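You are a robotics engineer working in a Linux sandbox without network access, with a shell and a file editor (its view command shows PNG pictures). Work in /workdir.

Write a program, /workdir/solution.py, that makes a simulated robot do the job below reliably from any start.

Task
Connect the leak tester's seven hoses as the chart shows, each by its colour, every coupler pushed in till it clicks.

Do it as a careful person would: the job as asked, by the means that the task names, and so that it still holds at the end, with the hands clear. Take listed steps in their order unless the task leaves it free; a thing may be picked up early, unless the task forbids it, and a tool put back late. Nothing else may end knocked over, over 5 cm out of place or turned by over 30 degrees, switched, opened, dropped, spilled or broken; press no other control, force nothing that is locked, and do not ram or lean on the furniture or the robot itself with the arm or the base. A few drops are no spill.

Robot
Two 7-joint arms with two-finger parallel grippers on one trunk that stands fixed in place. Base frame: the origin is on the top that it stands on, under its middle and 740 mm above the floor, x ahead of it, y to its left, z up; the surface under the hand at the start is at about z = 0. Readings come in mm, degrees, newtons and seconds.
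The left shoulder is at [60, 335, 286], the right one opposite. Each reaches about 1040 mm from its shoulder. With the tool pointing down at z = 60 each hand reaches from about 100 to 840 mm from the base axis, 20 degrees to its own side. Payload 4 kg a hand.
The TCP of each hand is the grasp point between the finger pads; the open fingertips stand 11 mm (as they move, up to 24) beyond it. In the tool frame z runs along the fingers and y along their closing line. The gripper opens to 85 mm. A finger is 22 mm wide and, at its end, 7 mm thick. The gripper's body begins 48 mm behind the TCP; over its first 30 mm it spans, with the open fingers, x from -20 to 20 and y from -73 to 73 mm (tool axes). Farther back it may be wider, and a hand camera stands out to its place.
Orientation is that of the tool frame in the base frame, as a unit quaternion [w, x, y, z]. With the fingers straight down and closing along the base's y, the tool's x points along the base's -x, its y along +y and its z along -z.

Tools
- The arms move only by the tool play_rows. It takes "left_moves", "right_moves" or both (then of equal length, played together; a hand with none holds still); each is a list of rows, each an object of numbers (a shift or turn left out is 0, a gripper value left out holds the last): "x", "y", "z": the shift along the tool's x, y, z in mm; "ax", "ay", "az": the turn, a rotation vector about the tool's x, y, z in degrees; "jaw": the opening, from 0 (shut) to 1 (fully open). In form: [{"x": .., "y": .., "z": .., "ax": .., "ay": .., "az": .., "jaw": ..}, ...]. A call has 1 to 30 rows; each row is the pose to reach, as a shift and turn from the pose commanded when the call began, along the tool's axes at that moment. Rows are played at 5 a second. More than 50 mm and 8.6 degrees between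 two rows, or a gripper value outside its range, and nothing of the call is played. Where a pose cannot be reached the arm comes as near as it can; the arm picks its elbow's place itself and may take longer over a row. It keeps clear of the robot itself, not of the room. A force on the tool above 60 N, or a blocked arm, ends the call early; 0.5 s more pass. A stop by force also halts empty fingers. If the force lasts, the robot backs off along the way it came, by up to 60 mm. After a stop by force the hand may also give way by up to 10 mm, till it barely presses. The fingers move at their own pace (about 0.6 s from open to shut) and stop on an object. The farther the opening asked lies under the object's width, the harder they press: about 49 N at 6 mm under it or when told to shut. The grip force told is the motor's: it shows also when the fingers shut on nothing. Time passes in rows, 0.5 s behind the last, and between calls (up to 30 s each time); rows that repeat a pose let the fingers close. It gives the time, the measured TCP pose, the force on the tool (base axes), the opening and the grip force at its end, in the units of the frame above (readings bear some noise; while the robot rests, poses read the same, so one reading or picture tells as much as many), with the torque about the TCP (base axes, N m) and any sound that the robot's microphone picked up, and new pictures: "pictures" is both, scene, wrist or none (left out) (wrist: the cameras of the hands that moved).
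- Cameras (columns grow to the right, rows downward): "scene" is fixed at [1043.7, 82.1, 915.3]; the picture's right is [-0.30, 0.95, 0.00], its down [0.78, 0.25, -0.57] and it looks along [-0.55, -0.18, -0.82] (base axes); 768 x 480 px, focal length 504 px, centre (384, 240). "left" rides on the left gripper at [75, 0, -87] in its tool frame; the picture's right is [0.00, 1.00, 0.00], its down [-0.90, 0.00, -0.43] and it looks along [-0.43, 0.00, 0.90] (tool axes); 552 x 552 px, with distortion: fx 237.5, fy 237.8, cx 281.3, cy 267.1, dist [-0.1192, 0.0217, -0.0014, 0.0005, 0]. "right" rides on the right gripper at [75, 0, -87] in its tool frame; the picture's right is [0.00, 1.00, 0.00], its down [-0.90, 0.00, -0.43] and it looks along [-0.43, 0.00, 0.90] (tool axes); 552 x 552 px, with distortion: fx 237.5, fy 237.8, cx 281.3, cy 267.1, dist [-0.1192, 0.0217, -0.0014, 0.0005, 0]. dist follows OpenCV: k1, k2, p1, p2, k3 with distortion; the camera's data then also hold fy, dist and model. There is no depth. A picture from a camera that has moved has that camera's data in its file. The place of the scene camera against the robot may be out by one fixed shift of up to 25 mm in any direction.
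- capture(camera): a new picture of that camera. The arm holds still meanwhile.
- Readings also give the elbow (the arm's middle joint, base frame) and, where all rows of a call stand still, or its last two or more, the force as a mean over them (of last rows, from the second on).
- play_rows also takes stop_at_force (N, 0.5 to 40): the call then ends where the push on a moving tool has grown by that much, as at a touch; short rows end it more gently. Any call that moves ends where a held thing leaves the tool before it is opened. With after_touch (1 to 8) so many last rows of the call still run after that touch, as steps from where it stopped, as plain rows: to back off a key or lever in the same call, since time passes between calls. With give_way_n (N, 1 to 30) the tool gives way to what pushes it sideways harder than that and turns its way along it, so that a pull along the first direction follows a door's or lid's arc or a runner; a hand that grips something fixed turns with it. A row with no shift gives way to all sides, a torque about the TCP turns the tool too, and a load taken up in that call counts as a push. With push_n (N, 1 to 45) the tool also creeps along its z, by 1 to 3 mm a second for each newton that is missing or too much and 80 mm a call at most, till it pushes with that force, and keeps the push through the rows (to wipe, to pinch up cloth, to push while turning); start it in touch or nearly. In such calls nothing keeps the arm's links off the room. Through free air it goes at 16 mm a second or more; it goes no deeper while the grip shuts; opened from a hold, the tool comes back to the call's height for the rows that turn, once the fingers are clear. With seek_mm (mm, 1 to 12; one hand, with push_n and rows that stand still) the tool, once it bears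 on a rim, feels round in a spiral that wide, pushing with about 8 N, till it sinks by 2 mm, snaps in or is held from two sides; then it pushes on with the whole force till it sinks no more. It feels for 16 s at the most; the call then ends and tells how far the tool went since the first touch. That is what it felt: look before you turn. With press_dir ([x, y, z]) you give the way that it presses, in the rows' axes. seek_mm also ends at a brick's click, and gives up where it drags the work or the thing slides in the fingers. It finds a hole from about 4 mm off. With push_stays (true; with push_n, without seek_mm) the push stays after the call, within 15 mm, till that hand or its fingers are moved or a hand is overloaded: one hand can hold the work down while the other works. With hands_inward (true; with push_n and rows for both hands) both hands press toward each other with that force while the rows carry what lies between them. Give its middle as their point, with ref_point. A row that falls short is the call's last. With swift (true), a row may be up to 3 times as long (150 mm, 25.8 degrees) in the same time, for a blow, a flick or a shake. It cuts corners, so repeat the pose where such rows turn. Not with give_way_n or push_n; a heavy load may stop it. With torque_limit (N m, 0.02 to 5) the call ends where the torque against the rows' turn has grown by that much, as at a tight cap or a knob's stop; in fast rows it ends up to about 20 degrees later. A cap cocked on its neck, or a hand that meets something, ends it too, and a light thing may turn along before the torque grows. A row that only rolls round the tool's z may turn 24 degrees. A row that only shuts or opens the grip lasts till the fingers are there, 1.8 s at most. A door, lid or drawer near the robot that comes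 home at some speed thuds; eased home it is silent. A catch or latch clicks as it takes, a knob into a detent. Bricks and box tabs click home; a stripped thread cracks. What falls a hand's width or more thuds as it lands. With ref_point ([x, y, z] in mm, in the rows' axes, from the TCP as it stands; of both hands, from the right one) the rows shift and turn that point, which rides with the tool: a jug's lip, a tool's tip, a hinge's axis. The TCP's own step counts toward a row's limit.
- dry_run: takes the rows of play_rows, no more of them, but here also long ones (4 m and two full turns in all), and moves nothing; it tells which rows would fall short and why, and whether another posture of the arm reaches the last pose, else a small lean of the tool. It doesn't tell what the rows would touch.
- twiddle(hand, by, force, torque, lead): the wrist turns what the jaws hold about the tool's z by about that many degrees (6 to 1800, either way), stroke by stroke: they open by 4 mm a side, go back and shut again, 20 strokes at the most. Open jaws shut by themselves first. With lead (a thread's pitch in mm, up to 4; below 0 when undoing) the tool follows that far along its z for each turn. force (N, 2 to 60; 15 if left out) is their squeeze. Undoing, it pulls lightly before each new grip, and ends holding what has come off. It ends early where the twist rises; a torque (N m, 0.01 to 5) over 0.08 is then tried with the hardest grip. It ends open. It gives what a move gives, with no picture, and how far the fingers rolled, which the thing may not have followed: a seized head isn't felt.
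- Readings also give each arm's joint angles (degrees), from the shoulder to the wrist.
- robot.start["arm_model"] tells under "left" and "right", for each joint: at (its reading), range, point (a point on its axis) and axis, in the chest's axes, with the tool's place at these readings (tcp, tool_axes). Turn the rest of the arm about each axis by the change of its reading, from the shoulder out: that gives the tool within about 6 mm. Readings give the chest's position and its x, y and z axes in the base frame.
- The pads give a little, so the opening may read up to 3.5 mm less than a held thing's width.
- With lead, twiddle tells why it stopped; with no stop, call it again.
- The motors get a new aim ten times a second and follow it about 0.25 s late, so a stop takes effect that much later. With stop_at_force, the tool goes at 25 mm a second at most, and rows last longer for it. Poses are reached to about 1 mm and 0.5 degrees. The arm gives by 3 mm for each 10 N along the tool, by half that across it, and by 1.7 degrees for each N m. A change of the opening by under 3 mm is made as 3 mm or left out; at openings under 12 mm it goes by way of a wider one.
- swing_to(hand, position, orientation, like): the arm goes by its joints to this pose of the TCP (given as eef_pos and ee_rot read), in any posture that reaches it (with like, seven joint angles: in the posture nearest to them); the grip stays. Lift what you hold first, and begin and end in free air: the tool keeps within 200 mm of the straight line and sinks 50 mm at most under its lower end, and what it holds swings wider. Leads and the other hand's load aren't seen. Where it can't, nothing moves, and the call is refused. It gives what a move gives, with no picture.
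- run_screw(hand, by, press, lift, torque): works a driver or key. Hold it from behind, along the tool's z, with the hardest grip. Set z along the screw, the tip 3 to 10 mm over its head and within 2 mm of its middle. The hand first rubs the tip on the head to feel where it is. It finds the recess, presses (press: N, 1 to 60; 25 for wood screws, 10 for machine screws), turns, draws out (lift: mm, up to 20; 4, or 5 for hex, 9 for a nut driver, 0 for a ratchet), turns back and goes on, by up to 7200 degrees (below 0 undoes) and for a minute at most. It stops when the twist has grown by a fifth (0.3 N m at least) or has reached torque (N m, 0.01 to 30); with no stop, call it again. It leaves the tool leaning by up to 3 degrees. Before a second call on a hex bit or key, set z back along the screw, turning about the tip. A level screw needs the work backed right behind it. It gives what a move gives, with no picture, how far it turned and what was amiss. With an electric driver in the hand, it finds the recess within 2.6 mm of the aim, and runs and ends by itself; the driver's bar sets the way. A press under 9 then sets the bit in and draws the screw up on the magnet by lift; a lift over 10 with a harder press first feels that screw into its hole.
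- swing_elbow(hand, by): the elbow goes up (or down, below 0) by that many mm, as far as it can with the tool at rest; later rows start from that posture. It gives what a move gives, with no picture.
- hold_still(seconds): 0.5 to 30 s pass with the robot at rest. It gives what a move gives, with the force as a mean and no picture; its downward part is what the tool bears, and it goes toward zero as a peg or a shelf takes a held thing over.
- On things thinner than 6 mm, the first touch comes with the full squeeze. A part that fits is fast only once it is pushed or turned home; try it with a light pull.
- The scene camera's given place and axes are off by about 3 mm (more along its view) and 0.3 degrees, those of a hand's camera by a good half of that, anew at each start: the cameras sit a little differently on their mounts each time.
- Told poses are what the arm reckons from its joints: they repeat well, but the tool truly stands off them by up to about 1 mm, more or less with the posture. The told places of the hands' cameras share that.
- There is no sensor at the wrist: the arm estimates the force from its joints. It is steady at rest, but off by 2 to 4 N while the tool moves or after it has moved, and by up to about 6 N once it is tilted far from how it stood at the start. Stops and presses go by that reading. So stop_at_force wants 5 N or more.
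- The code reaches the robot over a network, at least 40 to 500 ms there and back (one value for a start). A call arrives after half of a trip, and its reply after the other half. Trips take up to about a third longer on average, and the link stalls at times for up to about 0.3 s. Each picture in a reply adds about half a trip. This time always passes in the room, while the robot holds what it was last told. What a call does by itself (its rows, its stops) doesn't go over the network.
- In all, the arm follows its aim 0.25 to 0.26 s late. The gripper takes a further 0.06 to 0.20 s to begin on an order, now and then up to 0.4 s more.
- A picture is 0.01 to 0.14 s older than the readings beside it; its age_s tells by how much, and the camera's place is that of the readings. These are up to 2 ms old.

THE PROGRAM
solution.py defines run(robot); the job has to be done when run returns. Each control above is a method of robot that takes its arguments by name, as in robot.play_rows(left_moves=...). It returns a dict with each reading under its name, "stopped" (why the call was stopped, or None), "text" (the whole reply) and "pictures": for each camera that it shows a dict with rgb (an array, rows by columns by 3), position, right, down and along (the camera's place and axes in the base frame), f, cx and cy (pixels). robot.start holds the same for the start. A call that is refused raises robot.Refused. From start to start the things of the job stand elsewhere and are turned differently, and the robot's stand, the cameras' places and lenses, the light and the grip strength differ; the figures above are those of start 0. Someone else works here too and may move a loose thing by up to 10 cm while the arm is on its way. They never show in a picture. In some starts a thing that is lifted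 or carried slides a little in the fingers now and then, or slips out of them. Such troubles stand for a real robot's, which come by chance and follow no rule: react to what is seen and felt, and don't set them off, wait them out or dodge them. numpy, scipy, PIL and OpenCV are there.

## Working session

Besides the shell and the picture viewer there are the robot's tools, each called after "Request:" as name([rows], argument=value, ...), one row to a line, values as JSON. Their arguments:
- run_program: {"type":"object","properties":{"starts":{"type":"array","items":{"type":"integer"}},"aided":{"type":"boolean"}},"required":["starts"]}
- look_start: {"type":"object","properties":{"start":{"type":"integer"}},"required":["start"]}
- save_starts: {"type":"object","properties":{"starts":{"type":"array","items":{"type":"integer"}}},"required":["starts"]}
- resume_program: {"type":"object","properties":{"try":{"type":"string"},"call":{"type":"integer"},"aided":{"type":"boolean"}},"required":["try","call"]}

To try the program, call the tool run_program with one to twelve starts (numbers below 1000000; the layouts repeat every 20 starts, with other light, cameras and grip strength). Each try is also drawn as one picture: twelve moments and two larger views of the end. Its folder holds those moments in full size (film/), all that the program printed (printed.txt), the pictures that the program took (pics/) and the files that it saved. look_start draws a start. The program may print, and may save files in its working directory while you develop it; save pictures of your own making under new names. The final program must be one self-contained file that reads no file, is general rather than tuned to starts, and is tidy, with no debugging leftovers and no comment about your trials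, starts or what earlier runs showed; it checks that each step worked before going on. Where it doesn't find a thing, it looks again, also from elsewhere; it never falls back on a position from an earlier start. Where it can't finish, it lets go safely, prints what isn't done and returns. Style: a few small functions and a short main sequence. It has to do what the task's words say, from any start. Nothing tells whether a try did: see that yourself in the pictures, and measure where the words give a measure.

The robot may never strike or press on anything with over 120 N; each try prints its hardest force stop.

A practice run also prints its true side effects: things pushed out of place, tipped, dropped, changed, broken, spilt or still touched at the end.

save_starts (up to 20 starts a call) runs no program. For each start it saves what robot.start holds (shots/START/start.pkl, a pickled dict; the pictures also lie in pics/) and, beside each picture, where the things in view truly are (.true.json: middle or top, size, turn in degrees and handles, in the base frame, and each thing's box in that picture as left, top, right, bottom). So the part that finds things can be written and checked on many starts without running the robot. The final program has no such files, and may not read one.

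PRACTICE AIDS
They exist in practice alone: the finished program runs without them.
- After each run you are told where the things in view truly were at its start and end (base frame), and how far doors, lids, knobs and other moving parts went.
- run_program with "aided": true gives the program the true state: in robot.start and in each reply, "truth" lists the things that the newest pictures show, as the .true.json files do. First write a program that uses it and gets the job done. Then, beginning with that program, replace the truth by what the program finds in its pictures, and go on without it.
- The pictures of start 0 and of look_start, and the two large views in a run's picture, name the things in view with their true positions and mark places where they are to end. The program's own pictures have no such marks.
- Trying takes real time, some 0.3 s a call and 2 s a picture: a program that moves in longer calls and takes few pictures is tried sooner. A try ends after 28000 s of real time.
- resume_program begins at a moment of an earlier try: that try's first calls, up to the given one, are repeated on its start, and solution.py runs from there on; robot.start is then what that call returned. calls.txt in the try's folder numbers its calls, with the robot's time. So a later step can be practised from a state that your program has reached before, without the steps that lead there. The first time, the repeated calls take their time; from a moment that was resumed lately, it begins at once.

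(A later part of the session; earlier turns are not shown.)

```bash
cd /workdir; cat src/c_arm.py; cat src/d_job.py
```

```text
# ---------------------------------------------------------------- moving

UPPER_ARM, FOREARM, HAND = 420.8, 314.4, 309.5
SWIVELS = np.arange(-60, 61, 7.5)
TORQUES = np.array([39, 39, 39, 39, 9, 9, 9]) * 1000
HAND_BALLS = np.array([(0, 0, -100, 42), (0, 0, -150, 42), (0, 0, -200, 44), (0, 0, -255, 46), (80, 0, -97, 32),
                       (55, 0, -155, 32), (-36, 0, -92, 19), (-36, 0, -110, 19), (0, 48, -58, 22),
                       (0, -48, -58, 22), (0, 30, -25, 18), (0, -30, -25, 18)], float)


class Arm:
    """One arm: its kinematics, the room around it and its moves."""

    def __init__(self, cell, name):
        self.cell, self.name = cell, name
        model = cell.reading["arm_model"][name]
        chest = pose(cell.reading["chest position"], np.array(cell.reading["chest axes"]).T)
        self.zero, self.limits = np.array(model["at"]), np.array(model["range"])
        self.points = apply(chest, np.array(model["point"]))
        self.axes = unit(np.array(model["axis"]) @ chest[:3, :3].T)
        self.tool = chest @ pose(model["tcp"], np.array(model["tool_axes"]).T)
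        self.shoulder = np.r_[self.points[0, :2], self.points[1, 2]]
        self.aim, self.parked, self.squints = self.pose(), False, []

    def read(self, key):
        return np.array(self.cell.reading[f"{self.name}_{key}"], float)

    def pose(self):
        return pose(self.read("eef_pos"), Rotation.from_quat(np.roll(self.read("ee_rot"), -1)).as_matrix())

    def forward(self, joints):
        """Joint points, joint axes and tool pose for each row of joint angles."""
        moved, points, axes = np.eye(4)[None].repeat(len(joints), 0), [], []
        for point, axis, angle in zip(self.points, self.axes, (joints - self.zero).T):
            points.append(moved[:, :3, :3] @ point + moved[:, :3, 3])
            axes.append(moved[:, :3, :3] @ axis)
            moved = moved @ pose(point) @ turn(axis, angle) @ pose(-point)
        return np.stack(points, 1), np.stack(axes, 1), moved @ self.tool

    def inverse(self, tools, swivels):
        """Joint angles for tool poses with the elbow swung so far from upright, and whether they reach them."""
        line = tools[:, :3, 3] - HAND * tools[:, :3, 2] - self.shoulder
        span = norm(line, axis=1, keepdims=True)
        length, line, swivels = span.clip(200, 730), line / span, np.radians(swivels)[:, None]
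        along, up = (UPPER_ARM ** 2 - FOREARM ** 2 + length ** 2) / (2 * length), unit(Z - line[:, 2:] * line)
        side = np.cos(swivels) * up + np.sin(swivels) * np.cross(line, up)
        elbow = along * line + np.sqrt(UPPER_ARM ** 2 - along ** 2) * side
        frame, joints, sense = np.eye(4), [], -np.sign(self.axes[0, 2])
        for link in (elbow, length * line - elbow, tools[:, :3, 2]):
            x, y, z = (link[:, None] @ frame[..., :3, :3])[:, 0].T
            spin, bend = np.degrees([np.arctan2(y, x), np.arctan2(np.hypot(x, y), z)])
            frame = frame @ turn(Z, spin) @ turn(Y, bend)
            joints += [sense * spin, bend]
        x, y, _ = (tools[:, None, :3, 0] @ frame[:, :3, :3])[:, 0].T
        joints = np.c_[-joints[0], np.stack(joints[1:], 1), sense * np.degrees(np.arctan2(-y, -x))]
        for _ in range(2):
            points, axes, got = self.forward(joints)
            slope = np.concatenate([np.cross(axes, got[:, None, :3, 3] - points) / HAND, axes], 2)
            error = np.c_[(tools - got)[:, :3, 3] / HAND, np.cross(got[:, :3, :3], tools[:, :3, :3], axis=1).sum(2) / 2]
            step = np.linalg.solve(slope.swapaxes(1, 2) @ slope + 1e-3 * np.eye(6), error[..., None])
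            joints = joints + np.degrees(slope @ step)[..., 0]
        within = ((joints > self.limits[:, 0] + 2) & (joints < self.limits[:, 1] - 2)).all(1)
        return joints, within & (span == length)[:, 0]

    def balls(self, joints):
        """Balls that enclose the arm and its hand, for each row of joint angles, and the tool poses."""
        points, axes, tools = self.forward(joints)
        links = [(points[:, k] + t * (points[:, k + 2] - points[:, k]), radius)
                 for k, radius in ((1, 54), (3, 50)) for t in np.linspace(.25, 1, 6)]
        hinges = [(points[:, k] + side * axes[:, k], 52) for k in (3, 5) for side in (-22, 22)]
        centres, radii = zip(*links, *hinges)
        centres = np.concatenate([np.stack(centres, 1), apply(tools, HAND_BALLS[:, :3])], 1)
        return centres, np.r_[radii, HAND_BALLS[:, 3]], tools

    def room(self, joints, floor=None):
        """The least gap to the tester, the table and the robot; with a floor, also the fingertips' gap to it."""
        centres, radii, tools = self.balls(joints)
        local = apply(inv(self.cell.bench), centres)
        boxes = [*FIXTURES, *(PORTS[port] + [(0, -4, -4), (56, 4, 4)] for port in self.cell.plugged)]
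        gaps = [norm(np.maximum(0, np.maximum(low - local, local - high)), axis=-1) for low, high in boxes]
        gaps += [local[..., 2], norm(centres[..., :2], axis=-1) - 45]
        for arm in self.cell.arms:
            column = np.c_[np.tile(arm.shoulder[:2], (centres[..., 0].size, 1)), centres[..., 2].clip(0, 290).ravel()]
            gap = norm(centres - column.reshape(centres.shape), axis=-1) - 65
            gap[:, :6] += 500 * (arm is self)
            gaps.append(gap)
        gap = (np.min(gaps, 0) - radii).min(1)
        if floor is not None:
            tips = apply(inv(self.cell.bench) @ tools, np.array([[0, 0, 15.]]))
            near = [norm(np.maximum(0, np.maximum(low - tips, tips - high)), axis=-1) - 25 for low, high in FIXTURES]
            gap = np.minimum(gap, np.min(near + [tips[..., 2] - floor], 0)[:, 0])
            others, sizes, _ = self.other.balls(self.other.read("joint angles")[None])
            apart = norm(centres[:, :, None] - others[0, ::2], axis=-1) - radii[:, None] - sizes[::2]
            gap = np.minimum(gap, apart.min((1, 2)) - 40)
        return gap

    @property
    def other(self):
        return next(arm for arm in self.cell.arms if arm is not self)

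    def strength(self, joints):
        """How hard the joints let the fingers push toward the tester."""
        points, axes, tools = self.forward(joints)
        levers = np.cross(axes, apply(tools, 17 * Z[None]) - points) @ self.cell.bench[:3, 0]
        return (TORQUES / np.abs(levers).clip(1)).min(1)

    def posture(self, tools, push=False):
        """For each sequence of tool poses: the cost of the best posture that serves it, and its first joint angles."""
        shape = (len(tools), len(SWIVELS), tools.shape[1])
        swivels = np.broadcast_to(SWIVELS[:, None], shape).ravel()
        joints, reached = self.inverse(np.broadcast_to(tools[:, None], shape + (4, 4)).reshape(-1, 4, 4), swivels)
        gap = np.full(len(joints), -1.)
        gap[reached] = self.room(joints[reached])
        cost = np.where(gap > 0, 6 * np.exp(-gap / 8), np.inf) + (swivels / 45) ** 2
        cost += np.exp((12 - joints[:, [3, 5]]).clip(max=30) / 6).sum(1) + (np.abs(joints[:, [4, 6]]) / 140).sum(1) ** 2
        cost = cost.reshape(shape).max(2)
        if push:
            cost += ((50 - self.strength(joints[shape[2] - 1::shape[2]])).clip(0) / 4).reshape(cost.shape) ** 2
        return cost.min(1), joints.reshape(shape + (7,))[np.arange(len(tools)), cost.argmin(1), 0]

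    def route(self, goal, floor):
        """Joint-space corners of a clear way from the present posture to the goal."""
        start, random = self.read("joint angles"), self.cell.random
        needed = min(12, self.room(np.array([start, goal]), floor).min() - 3)
        if self.room(np.linspace(start, goal, 40), floor).min() > needed:
            return np.array([start, goal])
        best, spread = np.linspace(start, goal, 4), np.array([0, 1, 1, 0])[:, None] * (10 + np.abs(goal - start) / 6)
        for attempt in range(20):
            ways = (best + spread * random.normal(size=(80, 4, 7)) * random.uniform(0, 1.5, (80, 1, 1)))
            ways = np.r_[best[None], ways.clip(*self.limits.T)]
            steps = np.linspace(ways[:, :-1], ways[:, 1:], 14, axis=2)
            lack = (needed - self.room(steps.reshape(-1, 7), floor)).clip(0).reshape(len(ways), -1)
            pick = (10 * lack.sum(1) + norm(np.diff(ways, axis=1), axis=2).sum(1)).argmin()
            best = ways[pick]
            if attempt >= 3 and not lack[pick].any():
                return best
        raise Setback(f"no clear way for the {self.name} arm")

    def swing(self, tool, like=None):
        """One swing to a tool pose, in the posture nearest to these joint angles or to the present ones."""
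        orientation = np.roll(Rotation.from_matrix(tool[:3, :3]).as_quat(), 1)
        like = self.read("joint angles") if like is None else like
        stopped = self.cell.call("swing_to", hand=self.name, position=tool[:3, 3].tolist(),
                                 orientation=orientation.tolist(), like=like.tolist())["stopped"]
        self.aim = self.pose() if stopped else tool
        if stopped:
            raise Setback(f"the {self.name} arm was stopped: {stopped}")

    def travel(self, goal, floor=70, tool=None):
        """Goes by a clear way to these joint angles, or to a tool pose close to them."""
        corners = self.route(goal, floor)
        stops = np.array([stop for a, b in zip(corners, corners[1:])
                          for stop in np.linspace(a, b, 2 + int(np.abs(b - a)[:6].max() / 60))[1:]])
        tools = self.forward(stops)[2]
        tools[-1] = tools[-1] if tool is None else tool
        for aim, stop in zip(tools, stops):
            self.swing(aim, stop)

    def go(self, *tools, push=False):
        """Goes to the first tool pose, in a posture that also serves the others."""
        cost, joints = self.posture(np.array([tools]), push)
        if np.isinf(cost[0]):
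            raise Setback(f"out of the {self.name} arm's reach")
        self.other.park()
        self.parked = False
        self.travel(joints[0], tool=tools[0])

    def park(self):
        """Folds the arm up over its own shoulder."""
        if not self.parked:
            self.travel(np.array([-20, -5, 0, 72, 0, 100, self.read("joint angles")[6]]))
            self.parked = True

    def play(self, steps, opening=None, **options):
        """Plays rows of shifts and turns; tells whether they ran without a stop."""
        rows = [dict(zip(("x", "y", "z", "ax", "ay", "az"), step)) for step in np.array(steps, float).tolist()]
        if opening is not None:
            rows[0]["jaw"] = opening / 85
        stopped = self.cell.call("play_rows", **{f"{self.name}_moves": rows}, **options)["stopped"]
        if stopped or "push_n" in options:
            self.aim = self.pose()
        return not stopped

    def slide(self, tool, step=25, **options):
        """Moves in a straight line; tells whether it got there without a stop."""
        change, self.aim = as_row(inv(self.aim) @ tool), tool
        count = min(30, 1 + int(max(norm(change[:3]) / step, norm(change[3:]) / 6)))
        return self.play(np.linspace(0, change, count + 1)[1:], **options)

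    def jaws(self, opening):
        self.play([[]], opening)

    def look(self):
        """A picture, its camera set straight by what it has shown of the fingers so far."""
        view = HandView(self.cell.call("capture", camera=self.name)["pictures"][self.name], self.cell.bench)
        view.pose = view.pose @ shift(X, np.median(self.squints or [0]))
        return view


class Cell:
    """The robot, its latest reading and where the bench stands."""

    def __init__(self, robot):
        self.robot, self.reading, self.bench = robot, robot.start, np.eye(4)
        self.plugged, self.clicks, self.pops, self.random = set(), 0, 0, np.random.default_rng(0)
        self.arms = [Arm(self, name) for name in ("left", "right")]

    def call(self, control, **arguments):
        try:
            reply = getattr(self.robot, control)(**arguments)
        except self.robot.Refused as refusal:
            raise Setback(str(refusal)) from None
        self.reading = {**self.reading, **reply}
        heard = " ".join(line for line in reply["text"].splitlines() if line.startswith("heard"))
        self.clicks, self.pops = self.clicks + ("snap" in heard), self.pops + ("pop" in heard)
        return self.reading

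# ---------------------------------------------------------------- planning

# Grips: twist, roll, pitch, and the place along the hose (0 is the coupler's sleeve).
DIRECT = grid([0], (-4, 0, 4), (0, 5, 10, 15, 25, 35), [0])
SHIFTING = grid((-25, 0, 25, 155, 180, 205), [0], range(-50, 41, 10), range(8))
IN_PORT = grid([0], range(-40, 41, 10), (0, 5, 10, 20, 30, 40), [0])
TIP_CORNERS = grid((-11, 11), (-21, 21), [FINGERTIP])


def grip_tools(frames, grips):
    """The tool poses for these grips at these frames, the fingertips past the axis but clear of the table."""
    twist, roll, pitch, _ = grips.T
    along = -np.cos(np.radians(twist)) * np.sign(pitch) * (np.abs(pitch) - 10).clip(0) / 4
    tools = frames @ shift(X, along) @ leaning(twist, roll, pitch) @ shift(Z, 9 - FINGERTIP)
    lowest = apply(tools, TIP_CORNERS)[..., 2].min(1)
    return tools @ shift(Z, (1.2 - lowest).clip(0) / tools[:, 2, 2].clip(max=-.3))


def with_hover(tools):
    return np.stack([tools @ shift(Z, -HOVER), tools], -3)


def crowding(views, tools, opening):
    """From 0 to 1, how surely something lies where the fingertips would come down and shut."""
    x, side, part, up = grid(range(-12, 13, 2), (-1, 1), np.linspace(0, 1, 6), (2, 8)).T
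    y = side * (11.5 + part * (np.reshape(opening, (-1, 1)) / 2 - 4))
    points = apply(tools, np.stack(np.broadcast_arrays(x, y, FINGERTIP - up), -1))
    return 1 - np.exp(-15 * occupied(views, points).mean(1))


def plan_plug(arm, port, holds):
    """For each way of holding: the cost of plugging into the port, and the best roll about the port's axis."""
    rolls = np.arange(-40, 41, 10.)
    ends = arm.cell.bench @ pose(PORTS[port] + [(NOSE + STANDOFF, 0, 35), (NOSE - NIPPLE, 0, 0)])
    tools = ends @ (turn(X, rolls)[:, None] @ holds[:, None, None])
    cost = arm.posture(tools.reshape(-1, 2, 4, 4), push=True)[0].reshape(len(holds), -1) + (rolls / 20) ** 2
    return cost.min(1), rolls[cost.argmin(1)]


def plan_grip(cell, views, hose, port, grips, daring):
    """The best of these grips: its cost, crowding, arm, tool pose and place. Daring varies the choice."""
    twist, roll, pitch, place = grips.T
    tools = grip_tools(hose[place.astype(int)], grips)
    nudged = (tools[:, None] @ shift(X, np.array([-3., 0, 3]))).reshape(-1, 4, 4)
    crowded = crowding(views, nudged, OPENING - 6).reshape(-1, 3).min(1)
    cost = 16 * crowded + daring * cell.random.random(len(grips)) + (roll / (20 if grips is IN_PORT else 5)) ** 2
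    cost += 4 * np.sin(np.radians(twist)) ** 2 + (np.abs(twist) > 90) + np.abs(pitch - 10) / 12 + place
    if grips is SHIFTING:
        fingers = apply(tools, grid(range(-12, 13, 4), range(-20, 21, 2), range(-40, 9, 6)))
< truncated lines 268-277 >
...rm, views, tool):
    """How far to the side the shut fingers come down, so as to pass the hoses that hang over a coupler."""
    asides = np.array([-14., 14, -27, 27, -40, 40])
    tools = tool @ shift(Y, asides)
    column = apply(tools, grid(range(-12, 13, 4), range(-10, 11, 2), range(-48, 1, 4)))
    cost = 100 * occupied(views, column).mean(1) + np.abs(asides) / 20
    cost += arm.posture(with_hover(tools @ shift(Z, -POISE)))[0].clip(max=20) / 4
    return asides[cost.argmin()]


def plan_lay_down(arm, views, colour, hold, port, mate):
    """The tool pose that lays the held coupler on a free spot on its own side of the other end, at mate."""
    cell, tool = arm.cell, arm.pose()
    here, side = inv(cell.bench) @ tool @ inv(hold), 1 if port == max(CHART[colour]) else -1
    x, y, yaw = grid(range(75, 200, 15), here[1, 3] + np.arange(-90, 91, 15), range(-50, 51, 25)).T
    frames = cell.bench @ pose(np.c_[x, y, 0 * x + AXIS_HEIGHT]) @ turn(Z, yaw)
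    tools = frames @ hold
    tools = shift(Z, 2 - apply(tools, TIP_CORNERS)[..., 2].min(1)) @ tools
    around = apply(frames, grid(range(-36, 30, 4), range(-26, 27, 4), (-4, 2, 14, 26, 38)))
    way = np.linspace(tool[:3, 3], tools[:, :3, 3], 12, axis=1)[:, :, None] * (1, 1, 0) + grid((-8, 0, 8), (-8, 0, 8), (30, 42))
    cost = 80 * occupied(views, around, colour).mean(1) + 20 * occupied(views, way.reshape(len(x), -1, 3), colour).mean(1)
    cost += 2 * views[0].sample(1 - views[0].seen, around).mean(1) + np.hypot(x - here[0, 3], y - here[1, 3]) / 60
    cost += (60 - side * (y - mate[1])).clip(0) / 5 + (np.hypot(x - mate[0], y - mate[1]) - 150).clip(0) / 25
    cost += np.abs(yaw + 15 * side) / 50 + np.abs(yaw - heading(here)) / 80 + np.abs(x - 100) / 100
    best = np.argsort(cost)[:250]
    usual = leaning(0, 0, 3) @ shift(Z, -17)
    cost = cost[best] + arm.posture(np.stack([tool + 0 * tools[best], tools[best]], 1))[0].clip(max=99)
    plugging = np.array([plan_plug(each, port, usual[None])[0].clip(max=99) for each in cell.arms])
    taking = [each.posture(with_hover(frames[best] @ usual))[0] for each in cell.arms]
    cost += (taking + plugging - plugging.min()).min(0).clip(max=x[best] / 10)
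    best = best[cost.argmin()]
    note("lay down", x[best], y[best].round(), yaw[best], cost.min().round(1))
    return tools[best]


# ---------------------------------------------------------------- looking for the work

def survey(cell, x, y):
    """Two pictures of the table round this spot, by the arm that gets there most easily."""
    twist, roll, pitch = grid((-30, 0, 30), range(-45, 46, 15), (-30, -15, 0, 15)).T
    spots = cell.bench @ pose([(x, y + 45, 0), (x, y - 45, 0)])
    tools = spots @ (leaning(twist, roll, pitch) @ shift(Z, -190))[:, None]
    costs = np.array([arm.posture(tools)[0] + (twist / 30) ** 2 + (roll / 15) ** 2 + (pitch / 20) ** 2
                      + 4 * arm.parked for arm in cell.arms])
    arm, best = np.unravel_index(costs.argmin(), costs.shape)
    arm, (first, second) = cell.arms[arm], tools[best]
    arm.go(first, second)
    view = arm.look()
    arm.swing(second)
    return [view, arm.look()]


def sits_in(cell, frame, port):
    """Whether a coupler at this frame is in the port, home or not."""
    local = inv(cell.bench @ pose(PORTS[port])) @ frame
    return local[0, 3] < NOSE + 6 and norm(local[1:3, 3]) < 13 and local[0, 0] > .8


def assign(cell, ends, vacant):
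    """Which end goes into which port: each to its own side of the hose's bend, unless it sits in a port."""
    if len(ends) == 2:
        first, second = inv(cell.bench) @ ends
        gap = (second - first)[:2, 3]
        crossing = np.linalg.lstsq(np.c_[first[:2, 0], -second[:2, 0]], gap, rcond=1e-9)[0]
        in_order = np.cross((first + second)[:3, 0], np.r_[gap, 0])[2] > 0
        ports = vacant if in_order != (0 < crossing.min() and 20 < crossing.max() < 110) else vacant[::-1]
    else:
        ports = sorted(vacant, key=lambda port: norm(inv(cell.bench)[:3] @ ends[0][:, 3] - PORTS[port]))
    if any(sits_in(cell, end, port) for end, port in zip(ends, ports[::-1])):
        ports = ports[::-1]
    return dict(zip(ports, ends))


def find_ends(cell, colour):
    """Two pictures of a hose, and the frames of its couplers that are not home yet, by their ports."""
    vacant, middle = [port for port in CHART[colour] if port not in cell.plugged], PORTS[list(CHART[colour]), 1].mean()
    for look, (x, y) in enumerate(((55, -10), (130, -10), (70, -170), (70, 150), (55, -40))):
        views = survey(cell, x + cell.random.uniform(-8, 8), np.clip(middle + y, 0, 730) + cell.random.uniform(-15, 15))
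        ends = find_couplers(views, cell.bench, colour, cell.plugged)[:len(vacant)]
        note_found(cell, colour, ends)
        if len(ends) == len(vacant) or ends and look:
            return views, assign(cell, ends, vacant)
    raise Setback(f"no loose {colour} coupler in sight")


def distance_out(cell, colour):
    """How far in front of the tester a hose's couplers lie."""
    try:
        return np.mean([(inv(cell.bench) @ end)[0, 3] for end in find_ends(cell, colour)[1].values()])
    except Setback:
        return np.inf


# ---------------------------------------------------------------- handling

def holding(arm):
    return arm.read("finger_force") > 15 and arm.read("opening") > 2


def look_closely(arm, colour, frame, tool, insist):
    """From right above: the coupler's frame, and the tool pose and opening that leave the fingers most room."""
    view = arm.look()

    def score(tries):
        return match([view], colour, tries) - (norm((tries - frame)[:, :3, 3], axis=1) / 25) ** 2

    tries = frame @ pose(grid(range(-10, 11, 2), range(-10, 11, 2), [0]))
    found, clarity = climb(score, tries[score(tries).argmax()], (1, 1, 0, 0, 0, 4))
    note("hover", (inv(frame) @ found)[:2, 3], round(heading(inv(frame) @ found)), round(clarity, 2))
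    if clarity < .2 and not insist:
        raise Setback(f"the {colour} coupler is no longer where it was")
    along, across, narrower = grid((-3, 0, 3), (-2, 0, 2), (0, 4, 8)).T
    tools = found @ shift(X, along) @ shift(Y, across) @ inv(frame) @ tool
    cost = 4 * crowding([view], tools, OPENING - narrower) + (along / 6) ** 2 + (np.abs(across) + narrower / 2) ** 2 / 25
    return found, tools[cost.argmin()], OPENING - narrower[cost.argmin()]


def close_in(arm, tool, aside, opening):
    """Comes down shut beside the grip, sweeps in, opens, sinks and shuts; tells how far it stayed short."""
    arm.jaws(0)
    arm.swing(tool @ pose((0, aside, -62)))
    arm.slide(tool @ pose((0, aside, -POISE)), 5, stop_at_force=12)
    short = (inv(arm.pose()) @ tool)[2, 3]
    if short < POISE + 3:
        arm.slide(tool @ shift(Z, -POISE), 8, opening=opening)
        arm.slide(tool, 5, stop_at_force=12)
        short = (inv(arm.pose()) @ tool)[2, 3]
    if short > 6.5:
        raise Setback("something is in the fingers' way")
    arm.jaws(0)
    note("shut", round(short, 1), arm.read("opening"), "aside", aside, opening)
    if not holding(arm) or arm.read("opening") > 18:
        raise Setback("the fingers have not shut on one coupler or hose")
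    return short


def hold_on(arm, frame):
    """The tool's pose in the frame of the coupler that it has just centred between its fingers."""
    across = arm.pose()[:3, 1]
    axis = unit(frame[:3, 0] - (frame[:3, 0] @ across) * across)
    origin = frame[:3, 3] - ((frame - arm.pose())[:3, 3] @ across) * across
    side = unit(np.cross(Z, axis))
    return inv(pose(origin, np.c_[axis, side, np.cross(axis, side)])) @ arm.pose()


def line_up(arm, port, hold):
    """Brings the held coupler in front of its port; gives the port's frame as seen past the coupler."""
    frame = arm.cell.bench @ pose(PORTS[port])
    arm.go(frame @ pose((NOSE + STANDOFF, 0, 35)) @ hold, frame @ shift(X, NOSE - NIPPLE) @ hold, push=True)
    for height in (0, 15):
        arm.swing(frame @ pose((NOSE + STANDOFF, 0, height)) @ hold)
        if not holding(arm) or arm.read("opening") < 13:
            raise Setback("the coupler has slipped out of the fingers")
        view = arm.look()
        held = pose((arm.pose() @ inv(hold))[:3, 3], frame[:3, :3]) @ turn(X, np.degrees(np.arctan2(-hold[2, 1], -hold[1, 1])))
        squint = off_centre(view, held)
        arm.squints.append(np.median(arm.squints or [0]) + squint)
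        view.pose = view.pose @ shift(X, squint)
        found, score = find_port(view, frame)
        note("port", (inv(frame) @ found)[:2, 3], round(score, 2), "squint", arm.squints[-1], "strength", arm.strength(arm.read("joint angles")[None]))
        if score > .35:
            return found
    return frame


def depth_in(arm, frame, hold):
    return NOSE - (inv(frame) @ arm.pose() @ inv(hold))[0, 3]


def feel_for_hole(arm, frame, hold):
    """Touches the port's rim, then tries spots round its middle till the nipple goes deeper than that."""
    depths, start = [], -9
    for y, z in ((0, 6.5), (0, -1), (0, -4), (0, 2), (2.7, -1), (-2.7, -1), (0, -7), (0, 5)):
        arm.swing(frame @ pose((NOSE - start, y, z)) @ hold)
        arm.play([[]] * (5 if depths else 8), push_n=10, press_dir=(-hold[0, :3]).tolist())
        depths.append(depth_in(arm, frame, hold))
        note("touch", y, z, *state(arm, frame, hold))
        start = min(depths) - 4
        if depths[-1] > min(depths) + 2:
            return
    arm.swing(frame @ shift(X, NOSE + STANDOFF) @ hold)
    raise Setback("the coupler does not find the hole")


def press(arm, frame, hold, clicks):
    """Pushes till it clicks: steadily at first, keeping the yielding wrist straight, then in ever firmer strokes."""
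    def straight(step):
        return pose((arm.pose() @ inv(hold))[:3, 3], frame[:3, :3]) @ pose(step) @ hold

    arm.swing(straight((0, 0, 0)))
    deepest, strokes = depth_in(arm, frame, hold) + 14, [34, 42, 48, 53, 53]
    for _ in range(16):
        force, lead = arm.read("contact_force") @ frame[:3, :3], as_row(inv(arm.pose()) @ arm.aim)
        if arm.cell.clicks > clicks or not strokes or depth_in(arm, frame, hold) > deepest:
            break
        if force[0] < 23 and norm(lead[:3]) < 22:
            arm.slide(arm.aim @ inv(arm.pose()) @ straight(np.r_[-7 if force[0] < 14 else -4, force[1:] / 5]))
        else:
            arm.play(np.outer((.4, .8, 1, 1, 1, .3, 0), lead * (strokes.pop(0) / max(force[0], 19) - 1)))
        note("press", *state(arm, frame, hold), len(strokes))
    arm.swing(straight((0, 0, 0)))
    return arm.cell.clicks > clicks


def lay_down(arm, tool):
    """Draws the held thing low over the table, under the hanging hoses, to this tool pose."""
    arm.slide(shift(Z, max(0, tool[2, 3] + 18 - arm.aim[2, 3])) @ arm.aim)
    arm.slide(shift(Z, 18) @ tool, 10, stop_at_force=20)
    arm.slide(shift(Z, tool[2, 3] - arm.aim[2, 3]) @ arm.aim, 5, stop_at_force=15)


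def let_go(arm):
    """Opens the fingers, draws the hand back, and opens them fully so that nothing stays caught."""
    if holding(arm):
        arm.jaws(OPENING)
    arm.slide(arm.aim @ shift(Z, -max(0, min(80, 130 - arm.pose()[2, 3]))))
    arm.jaws(60)


def choose(cell, views, colour, ends, tries):
    """The port to work at, how to grip for it, and where the hose's other end is in the bench frame."""
    plans = []
    for port, frame in ends.items():
        other = sum(CHART[colour]) - port
        mate = (inv(cell.bench) @ ends[other])[:3, 3] if other in ends else PORTS[other] + (NOSE - NIPPLE, 0, 0)
        seated = sits_in(cell, frame, port)
        hose = pose(np.r_[frame[:2, 3], PORTS[port, 2]], cell.bench[:3, :3]) if seated else frame
        cost, *plan = plan_grip(cell, views, hose[None], port, IN_PORT if seated else DIRECT, 2 * tries)
        spread = np.sign(other - port) * (mate[1] - PORTS[port, 1])
        plans.append((min(cost, 30) + max(0, 115 - spread) / 6 - 99 * seated, cost, port, hose, mate, seated, *plan))
    _, cost, port, frame, mate, seated, crowded, arm, tool, place = min(plans, key=lambda plan: plan[0])
    direct = seated or not (np.isinf(cost) or tries % 2 == 0 and (tries or crowded > .9))
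    if not direct:
        cost, _, arm, tool, place = plan_grip(cell, views, follow_hose(views, colour, frame), port, SHIFTING, 2 * tries)
    if np.isinf(cost):
        raise Setback(f"a {colour} coupler lies out of reach")
    return port, frame, mate, seated, direct, arm, tool, place


def connect(cell, colour, tries):
    """One try at a hose: plugs a coupler in, or lays it where it can be taken better."""
    views, ends = find_ends(cell, colour)
    port, frame, mate, seated, direct, arm, tool, place = choose(cell, views, colour, ends, tries)
    port_frame, clicks = cell.bench @ pose(PORTS[port]), cell.clicks
    aside, opening = plan_way_down(arm, views, tool), OPENING - 4
    arm.go(*with_hover(tool))
    try:
        if not place:
            frame, tool, opening = look_closely(arm, colour, frame, tool, tries > 0)
        firm = close_in(arm, tool, aside, opening) < 2.5 and arm.read("opening") > 13.5
        hold = hold_on(arm, frame) if direct else inv(level(frame, frame[2, 3])) @ arm.pose()
        if not seated:
            try:
                if not (direct and firm):
                    raise Setback(f"the {colour} coupler needs another grip")
                arm.slide(shift(Z, max(25, 88 - frame[2, 3])) @ arm.aim)
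                rolled = turn(X, plan_plug(arm, port, hold[None])[1][0]) @ hold
                port_frame = line_up(arm, port, rolled)
                feel_for_hole(arm, port_frame, rolled)
                hold = rolled
            except Setback:
                if holding(arm):
                    lay_down(arm, plan_lay_down(arm, views, colour, hold, port, mate))
                raise
        if not press(arm, port_frame, hold, clicks):
            raise Setback(f"the {colour} coupler has not clicked yet")
        cell.plugged.add(port)
        note("PLUGGED", port)
    finally:
        let_go(arm)


def run(robot):
    cell = Cell(robot)
    views = {name: View(picture) for name, picture in robot.start["pictures"].items()}
    cell.bench = find_bench(views.values())[0]
    cell.bench = find_bench([views["left"], views["right"]], cell.bench)[0]
    tries = dict.fromkeys(sorted(CHART, key=partial(distance_out, cell)), 0)
    for attempt in range(ATTEMPTS):
        unfinished = [colour for colour in tries if not cell.plugged.issuperset(CHART[colour])]
        if not unfinished:
            break
        colour = min(unfinished, key=lambda colour: tries[colour] // 6)
        note("==", colour, tries[colour], cell.reading["time"])
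        try:
            connect(cell, colour, tries[colour])
            tries[colour] = 0
        except Setback as setback:
            note("!!", setback)
            tries[colour] += 1
    for arm in cell.arms:
        arm.park()
    print("not connected:", sorted(set(range(14)) - cell.plugged), "tries", attempt, "pops", cell.pops)
```

```bash
cd /workdir; sed -n 40,66p src/d_job.py; echo ------; cat src/x_log.py; echo -----; cat lib.py; echo ----; cat r3.py; echo ----; cat r2.py; echo ---; cat nt.sh; cat pr.py; cat caps.py
```

```text
def plan_grip(cell, views, hose, port, grips, daring):
    """The best of these grips: its cost, crowding, arm, tool pose and place. Daring varies the choice."""
    twist, roll, pitch, place = grips.T
    tools = grip_tools(hose[place.astype(int)], grips)
    nudged = (tools[:, None] @ shift(X, np.array([-3., 0, 3]))).reshape(-1, 4, 4)
    crowded = crowding(views, nudged, OPENING - 6).reshape(-1, 3).min(1)
    cost = 16 * crowded + daring * cell.random.random(len(grips)) + (roll / (20 if grips is IN_PORT else 5)) ** 2
    cost += 4 * np.sin(np.radians(twist)) ** 2 + (np.abs(twist) > 90) + np.abs(pitch - 10) / 12 + place
    if grips is SHIFTING:
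        fingers = apply(tools, grid(range(-12, 13, 4), range(-20, 21, 2), range(-40, 9, 6)))
        cost += 60 * occupied(views, fingers).mean(1)
    costs = np.array([cost + arm.posture(with_hover(tools), grips is IN_PORT)[0] + 2 * arm.parked for arm in cell.arms])
    if grips is DIRECT:
        costs += [plan_plug(arm, port, inv(hose[0]) @ tools)[0] for arm in cell.arms]
    arm, best = np.unravel_index(costs.argmin(), costs.shape)
    note("plan", port, len(grips), cell.arms[arm].name[0], costs.min(1), grips[best].astype(int), "crowd %.2f" % crowded[best])
    return costs.min(), crowded[best], cell.arms[arm], tools[best], place[best]


def plan_way_down(arm, views, tool):
    """How far to the side the shut fingers come down, so as to pass the hoses that hang over a coupler."""
    asides = np.array([-14., 14, -27, 27, -40, 40])
    tools = tool @ shift(Y, asides)
    column = apply(tools, grid(range(-12, 13, 4), range(-10, 11, 2), range(-48, 1, 4)))
    cost = 100 * occupied(views, column).mean(1) + np.abs(asides) / 20
    cost += arm.posture(with_hover(tools @ shift(Z, -POISE)))[0].clip(max=20) / 4
------

import pickle,time,os
np.set_printoptions(precision=1,suppress=True,linewidth=200)
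NOTES=open('notes.txt','w')
_print=print
def print(*a,file=None,**k):
    k['flush']=True
    if file is None and isinstance(a[0],(Setback,str)) and not str(a[0]).startswith(('[','  truth')): _print(*a,**k)
    _print(*a,file=file or NOTES,**k)
def note(*a): _print(*[str(x).replace('array','') for x in a],file=NOTES,flush=True)
def yaw_of(f): return np.degrees(np.arctan2(f[1,0],f[0,0]))
def tool_angles(h): return Rotation.from_matrix((h@turn(X,180))[:3,:3]).as_euler('ZXY',degrees=True).round()
def force_in(arm): return arm.read('contact_force')@arm.cell.bench[:3,:3]
ATTEMPTS=26
def state(arm,frame,hold):
    e=inv(frame)@arm.pose()@inv(hold)
    return 'depth %.1f'%(NOSE-e[0,3]),e[1:3,3],Rotation.from_matrix(e[:3,:3]).as_rotvec(degrees=True).round().astype(int)+0,'F',force_in(arm).round().astype(int),*[l[:60] for l in arm.cell.reading['text'].split('\n') if l.startswith(('heard','stopped'))]
def note_found(cell,colour,found):
    B=inv(cell.bench)
    note('found',*[f"{(B@f)[:3,3].round().astype(int)}y{yaw_of(B@f):.0f}"+(f"t{np.degrees(np.arcsin(f[2,0])):.0f}" if abs(f[2,0])>.01 else '') for f in found])
def note_truth(arm,colour,f):
    T=[t for t in arm.cell.reading.get('truth') or [] if t['name']==colour+' coupler']
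    if T:
        t=min(T,key=lambda t:norm(t['centre']-f[:3,3]));g=pose(t['centre'])@turn(Z,t['yaw']-90)@shift(X,11);e=inv(g)@f
        print('  truth err',e[:3,3],round(yaw_of(e)),'tilt',t.get('tilt'),'z',t['centre'][2])
_call=Cell.call
LOG=[];CALLS=open('log.txt','w') if __name__!='solution' or 1 else None
def _logged(self,c,**k):
    try: r=_call(self,c,**k)
    except Setback as e:
        print(len(LOG),'REFUSED',c,e,file=CALLS,flush=True);raise
    LOG.append((c,k,{a:b for a,b in r.items() if a not in('pictures','arm_model')},self.bench))
    n=k.get('hand') or k.get('camera') or [a for a in k if a.endswith('moves')][0][:-6]
    if n=='scene': return r
    extra=[l for l in r['text'].split('\n') if not l.startswith(('left_','right_','time','chest','right j','left j','stops so far'))]
    print(len(LOG),c[:5],n[0],r['time'],apply(inv(self.bench),np.array([r[n+'_eef_pos']]))[0],np.round(r[n+'_joint angles']).astype(int),np.array(r[n+'_contact_force'])@self.bench[:3,:3],r[n+'_opening'],(r['stopped'] or '')[:70],[e for e in extra if not e.startswith('stopped')] if c!='capture' else '',file=CALLS,flush=True)
    if c=='capture':
        pickle.dump(dict(pic=r['pictures'][n],bench=self.bench,truth=r.get('truth'),tool=[a for a in self.arms if a.name==n][0].pose()),open('cap%03d.pkl'%len(LOG),'wb'))
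        print('[%d]'%len(LOG),end=' ')
    return r
Cell.call=_logged
-----
import pickle,time,types,glob,sys
exec(''.join(open(f'/workdir/src/{n}.py').read() for n in ('a_base','b_see','c_arm','d_job')))
np.set_printoptions(precision=1,suppress=True,linewidth=170)
from dev import load,save,pic
def true_frames(truth):
    out=[]
    for t in truth or []:
        if 'coupler' in t['name']:
            f=pose(t['centre'])@turn(Z,t['yaw']-90)@shift(X,11)
            out.append((t['name'].split()[0],f,t.get('tilt')))
    return out
def yaw(f): return np.degrees(np.arctan2(f[1,0],f[0,0]))
QUIET=[False]
def note(*a):
    if not QUIET[0]: print(*[str(x).replace('array','') for x in a])
yaw_of=yaw
def cap(run,k): return pickle.load(open('/workdir/runs/%s/cap%03d.pkl'%(run,k),'rb'))
def hv(run,k):
    S=cap(run,k);return HandView(S['pic'],S['bench'])
class _R:
    def __init__(s,i): s.start=load(i)
def mk(i,bench=None):
    c=Cell(_R(i%20));c.bench=pickle.load(open('/workdir/benches.pkl','rb'))[i%20] if bench is None else bench;return c
----
from lib import *
import re
C=[]
note=lambda *a:C.append(a)
for run in sys.argv[1:]:
    pl=set();last=None;seen=None
    L=open(f'runs/{run}/notes.txt').read()
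    for blk in L.split('== ')[1:]:
        port,colour=blk.split()[:2]
        a,b=map(int,re.search(r'\[(\d+)\] \[(\d+)\]',blk).groups())
        views=[hv(run,a),hv(run,b)];B=cap(run,a)['bench'];C.clear()
        vac=[p for p in CHART[colour] if p not in pl]
        f=find_couplers(views,B,colour,pl)
        sc={tuple(c[1]):c[3] for c in C}
        s=' '.join('%s y%d %.2f'%((inv(B)@x)[:3,3].round().astype(int),heading(inv(B)@x),sc[tuple((inv(B)@x)[:3,3].round())]) for x in f)
        rest=[c for c in C if c[4] and all(norm(c[1]-(inv(B)@x)[:3,3])>25 for x in f) and all(norm(c[1]-PORTS[p]-(25,0,0))>25 for p in pl)]
        key=(colour,len(vac),[tuple(((inv(B)@x)[:2,3]/12).round()) for x in f])
        if key!=seen: print(run[4:],a,colour,len(vac),'' if len(f)==len(vac) else '<<<',s,'| next',max([c[3] for c in rest]+[0]))
        seen=key
        if 'snap' in blk: pl.add(int(port))
----
from lib import *
note_found=lambda *a:None
ims=[]
for run,a,b,colour,pl in (('012_start1',268,270,'green',{13,11,7,10,6}),('012_start1',64,66,'yellow',{13,11}),('012_start4',4,6,'red',set()),('012_start4',83,85,'red',set()),('012_start10',202,204,'orange',{11,9}),('012_start3',202,204,'green',{13,11,9,12,7,10}),('012_start0',117,119,'yellow',{11,9}),('012_start1',370,372,'white',{4,5})):
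    c=mk(int(run.split('start')[1]));c.bench=cap(run,a)['bench'];c.plugged=pl
    views=[hv(run,a),hv(run,b)];vac=[p for p in CHART[colour] if p not in pl]
    t=time.time();ends=assign(c,find_couplers(views,c.bench,colour,pl)[:len(vac)],vac)
    print(run,colour,{p:((inv(c.bench)@f)[:3,3].round(),round(heading(inv(c.bench)@f))) for p,f in ends.items()})
    port,frame,mate,seated,direct,arm,tool,place=choose(c,views,colour,ends,2);t1=time.time()-t
    arm.pose=lambda:tool
    hold=inv(level(frame,frame[2,3]))@tool
    T=plan_lay_down(arm,views,colour,hold,port,mate);print('   time %.1f %.1f'%(t1,time.time()-t-t1))
    im=views[0].rgb.astype(np.uint8).copy()
    for f in ends.values():
        for p in views[0].pixels(follow_hose(views,colour,f)[None,:,:3,3])[0]: cv2.circle(im,tuple(p.round().astype(int)),1,(255,0,255),-1)
    cv2.polylines(im,[views[0].pixels(apply(tool,np.array([(-11,-20,23),(11,-20,23),(11,20,23),(-11,20,23.)]))[None]).round().astype(np.int32)],1,(0,255,255),1)
    cv2.polylines(im,[views[0].pixels(apply(T@inv(hold),np.array([(-37,0,0),(0,-8,0),(20,0,0),(0,8,0.)]))[None]).round().astype(np.int32)],1,(255,255,255),1)
    ims.append(im[:320,40:512])
save('a',np.vstack([np.hstack(ims[k:k+4]) for k in (0,4)]))
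---
#!/bin/bash
grep -v -E "^(press|touch|    fit|way down|relaxed|  truth err)" runs/$1/notes.txt | sed -E 's/    fit [a-z]+ [-0-9. ]+$//; s/([0-9]\.[0-9]{2})[0-9]+/\1/g; s/ tilt (0|-1|-0);/;/g' | cut -c1-200 | tr '\n' '|' | sed 's/|==/\n==/g'; echo
import sys,re
for run in sys.argv[1:]:
    print(run);cur=None;rows=[];T=[];st=''
    def flush():
        if rows:
            rim=min(T) if T else rows[0][0]
            print(' ',cur,st,'n%d'%len(T),' '.join('%.1f/%d%s'%(d-rim,f,s) for d,f,s in rows))
    for l in open(f'runs/{run}/notes.txt'):
        if l.startswith('=='): flush();cur=l.split()[1];rows=[];T=[];st=''
        elif l.startswith('plan'): st=l.split()[2][0]+re.findall(r'\[[^]]*\]',l)[1].replace(' ','').replace('.',',')
        elif l.startswith('touch'): T.append(float(l.split()[4]))
        elif l.startswith('press'): rows.append((float(l.split()[2]),int(re.search(r'F \[\s*(-?\d+)',l).group(1)),'*' if 'snap' in l else '!' if 'stopped: ' in l and 'None' not in l else ''))
    flush()
# usage: caps.py run cols scale crop|- idx...
import sys,pickle,cv2,numpy as np
run,cols,scale,crop=sys.argv[1],int(sys.argv[2]),float(sys.argv[3]),sys.argv[4]
ims=[]
for k in sys.argv[5:]:
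    r=run
    if ':' in k: r,k=k.split(':')
    im=pickle.load(open('/workdir/runs/%s/cap%03d.pkl'%(r,int(k)),'rb'))['pic']['rgb'][...,::-1]
    if crop=='h': im=im[270:430,236:326]
    elif crop!='-': a=list(map(int,crop.split(',')));im=im[a[1]:a[3],a[0]:a[2]]
    im=cv2.resize(im,None,fx=scale,fy=scale,interpolation=cv2.INTER_AREA if scale<1 else cv2.INTER_CUBIC)
    cv2.putText(im,k,(3,14),0,.5,(255,0,255),1);ims.append(im)
while len(ims)%cols: ims.append(ims[0]*0)
cv2.imwrite('/workdir/v/a.png',np.vstack([np.hstack(ims[i:i+cols]) for i in range(0,len(ims),cols)]))
```

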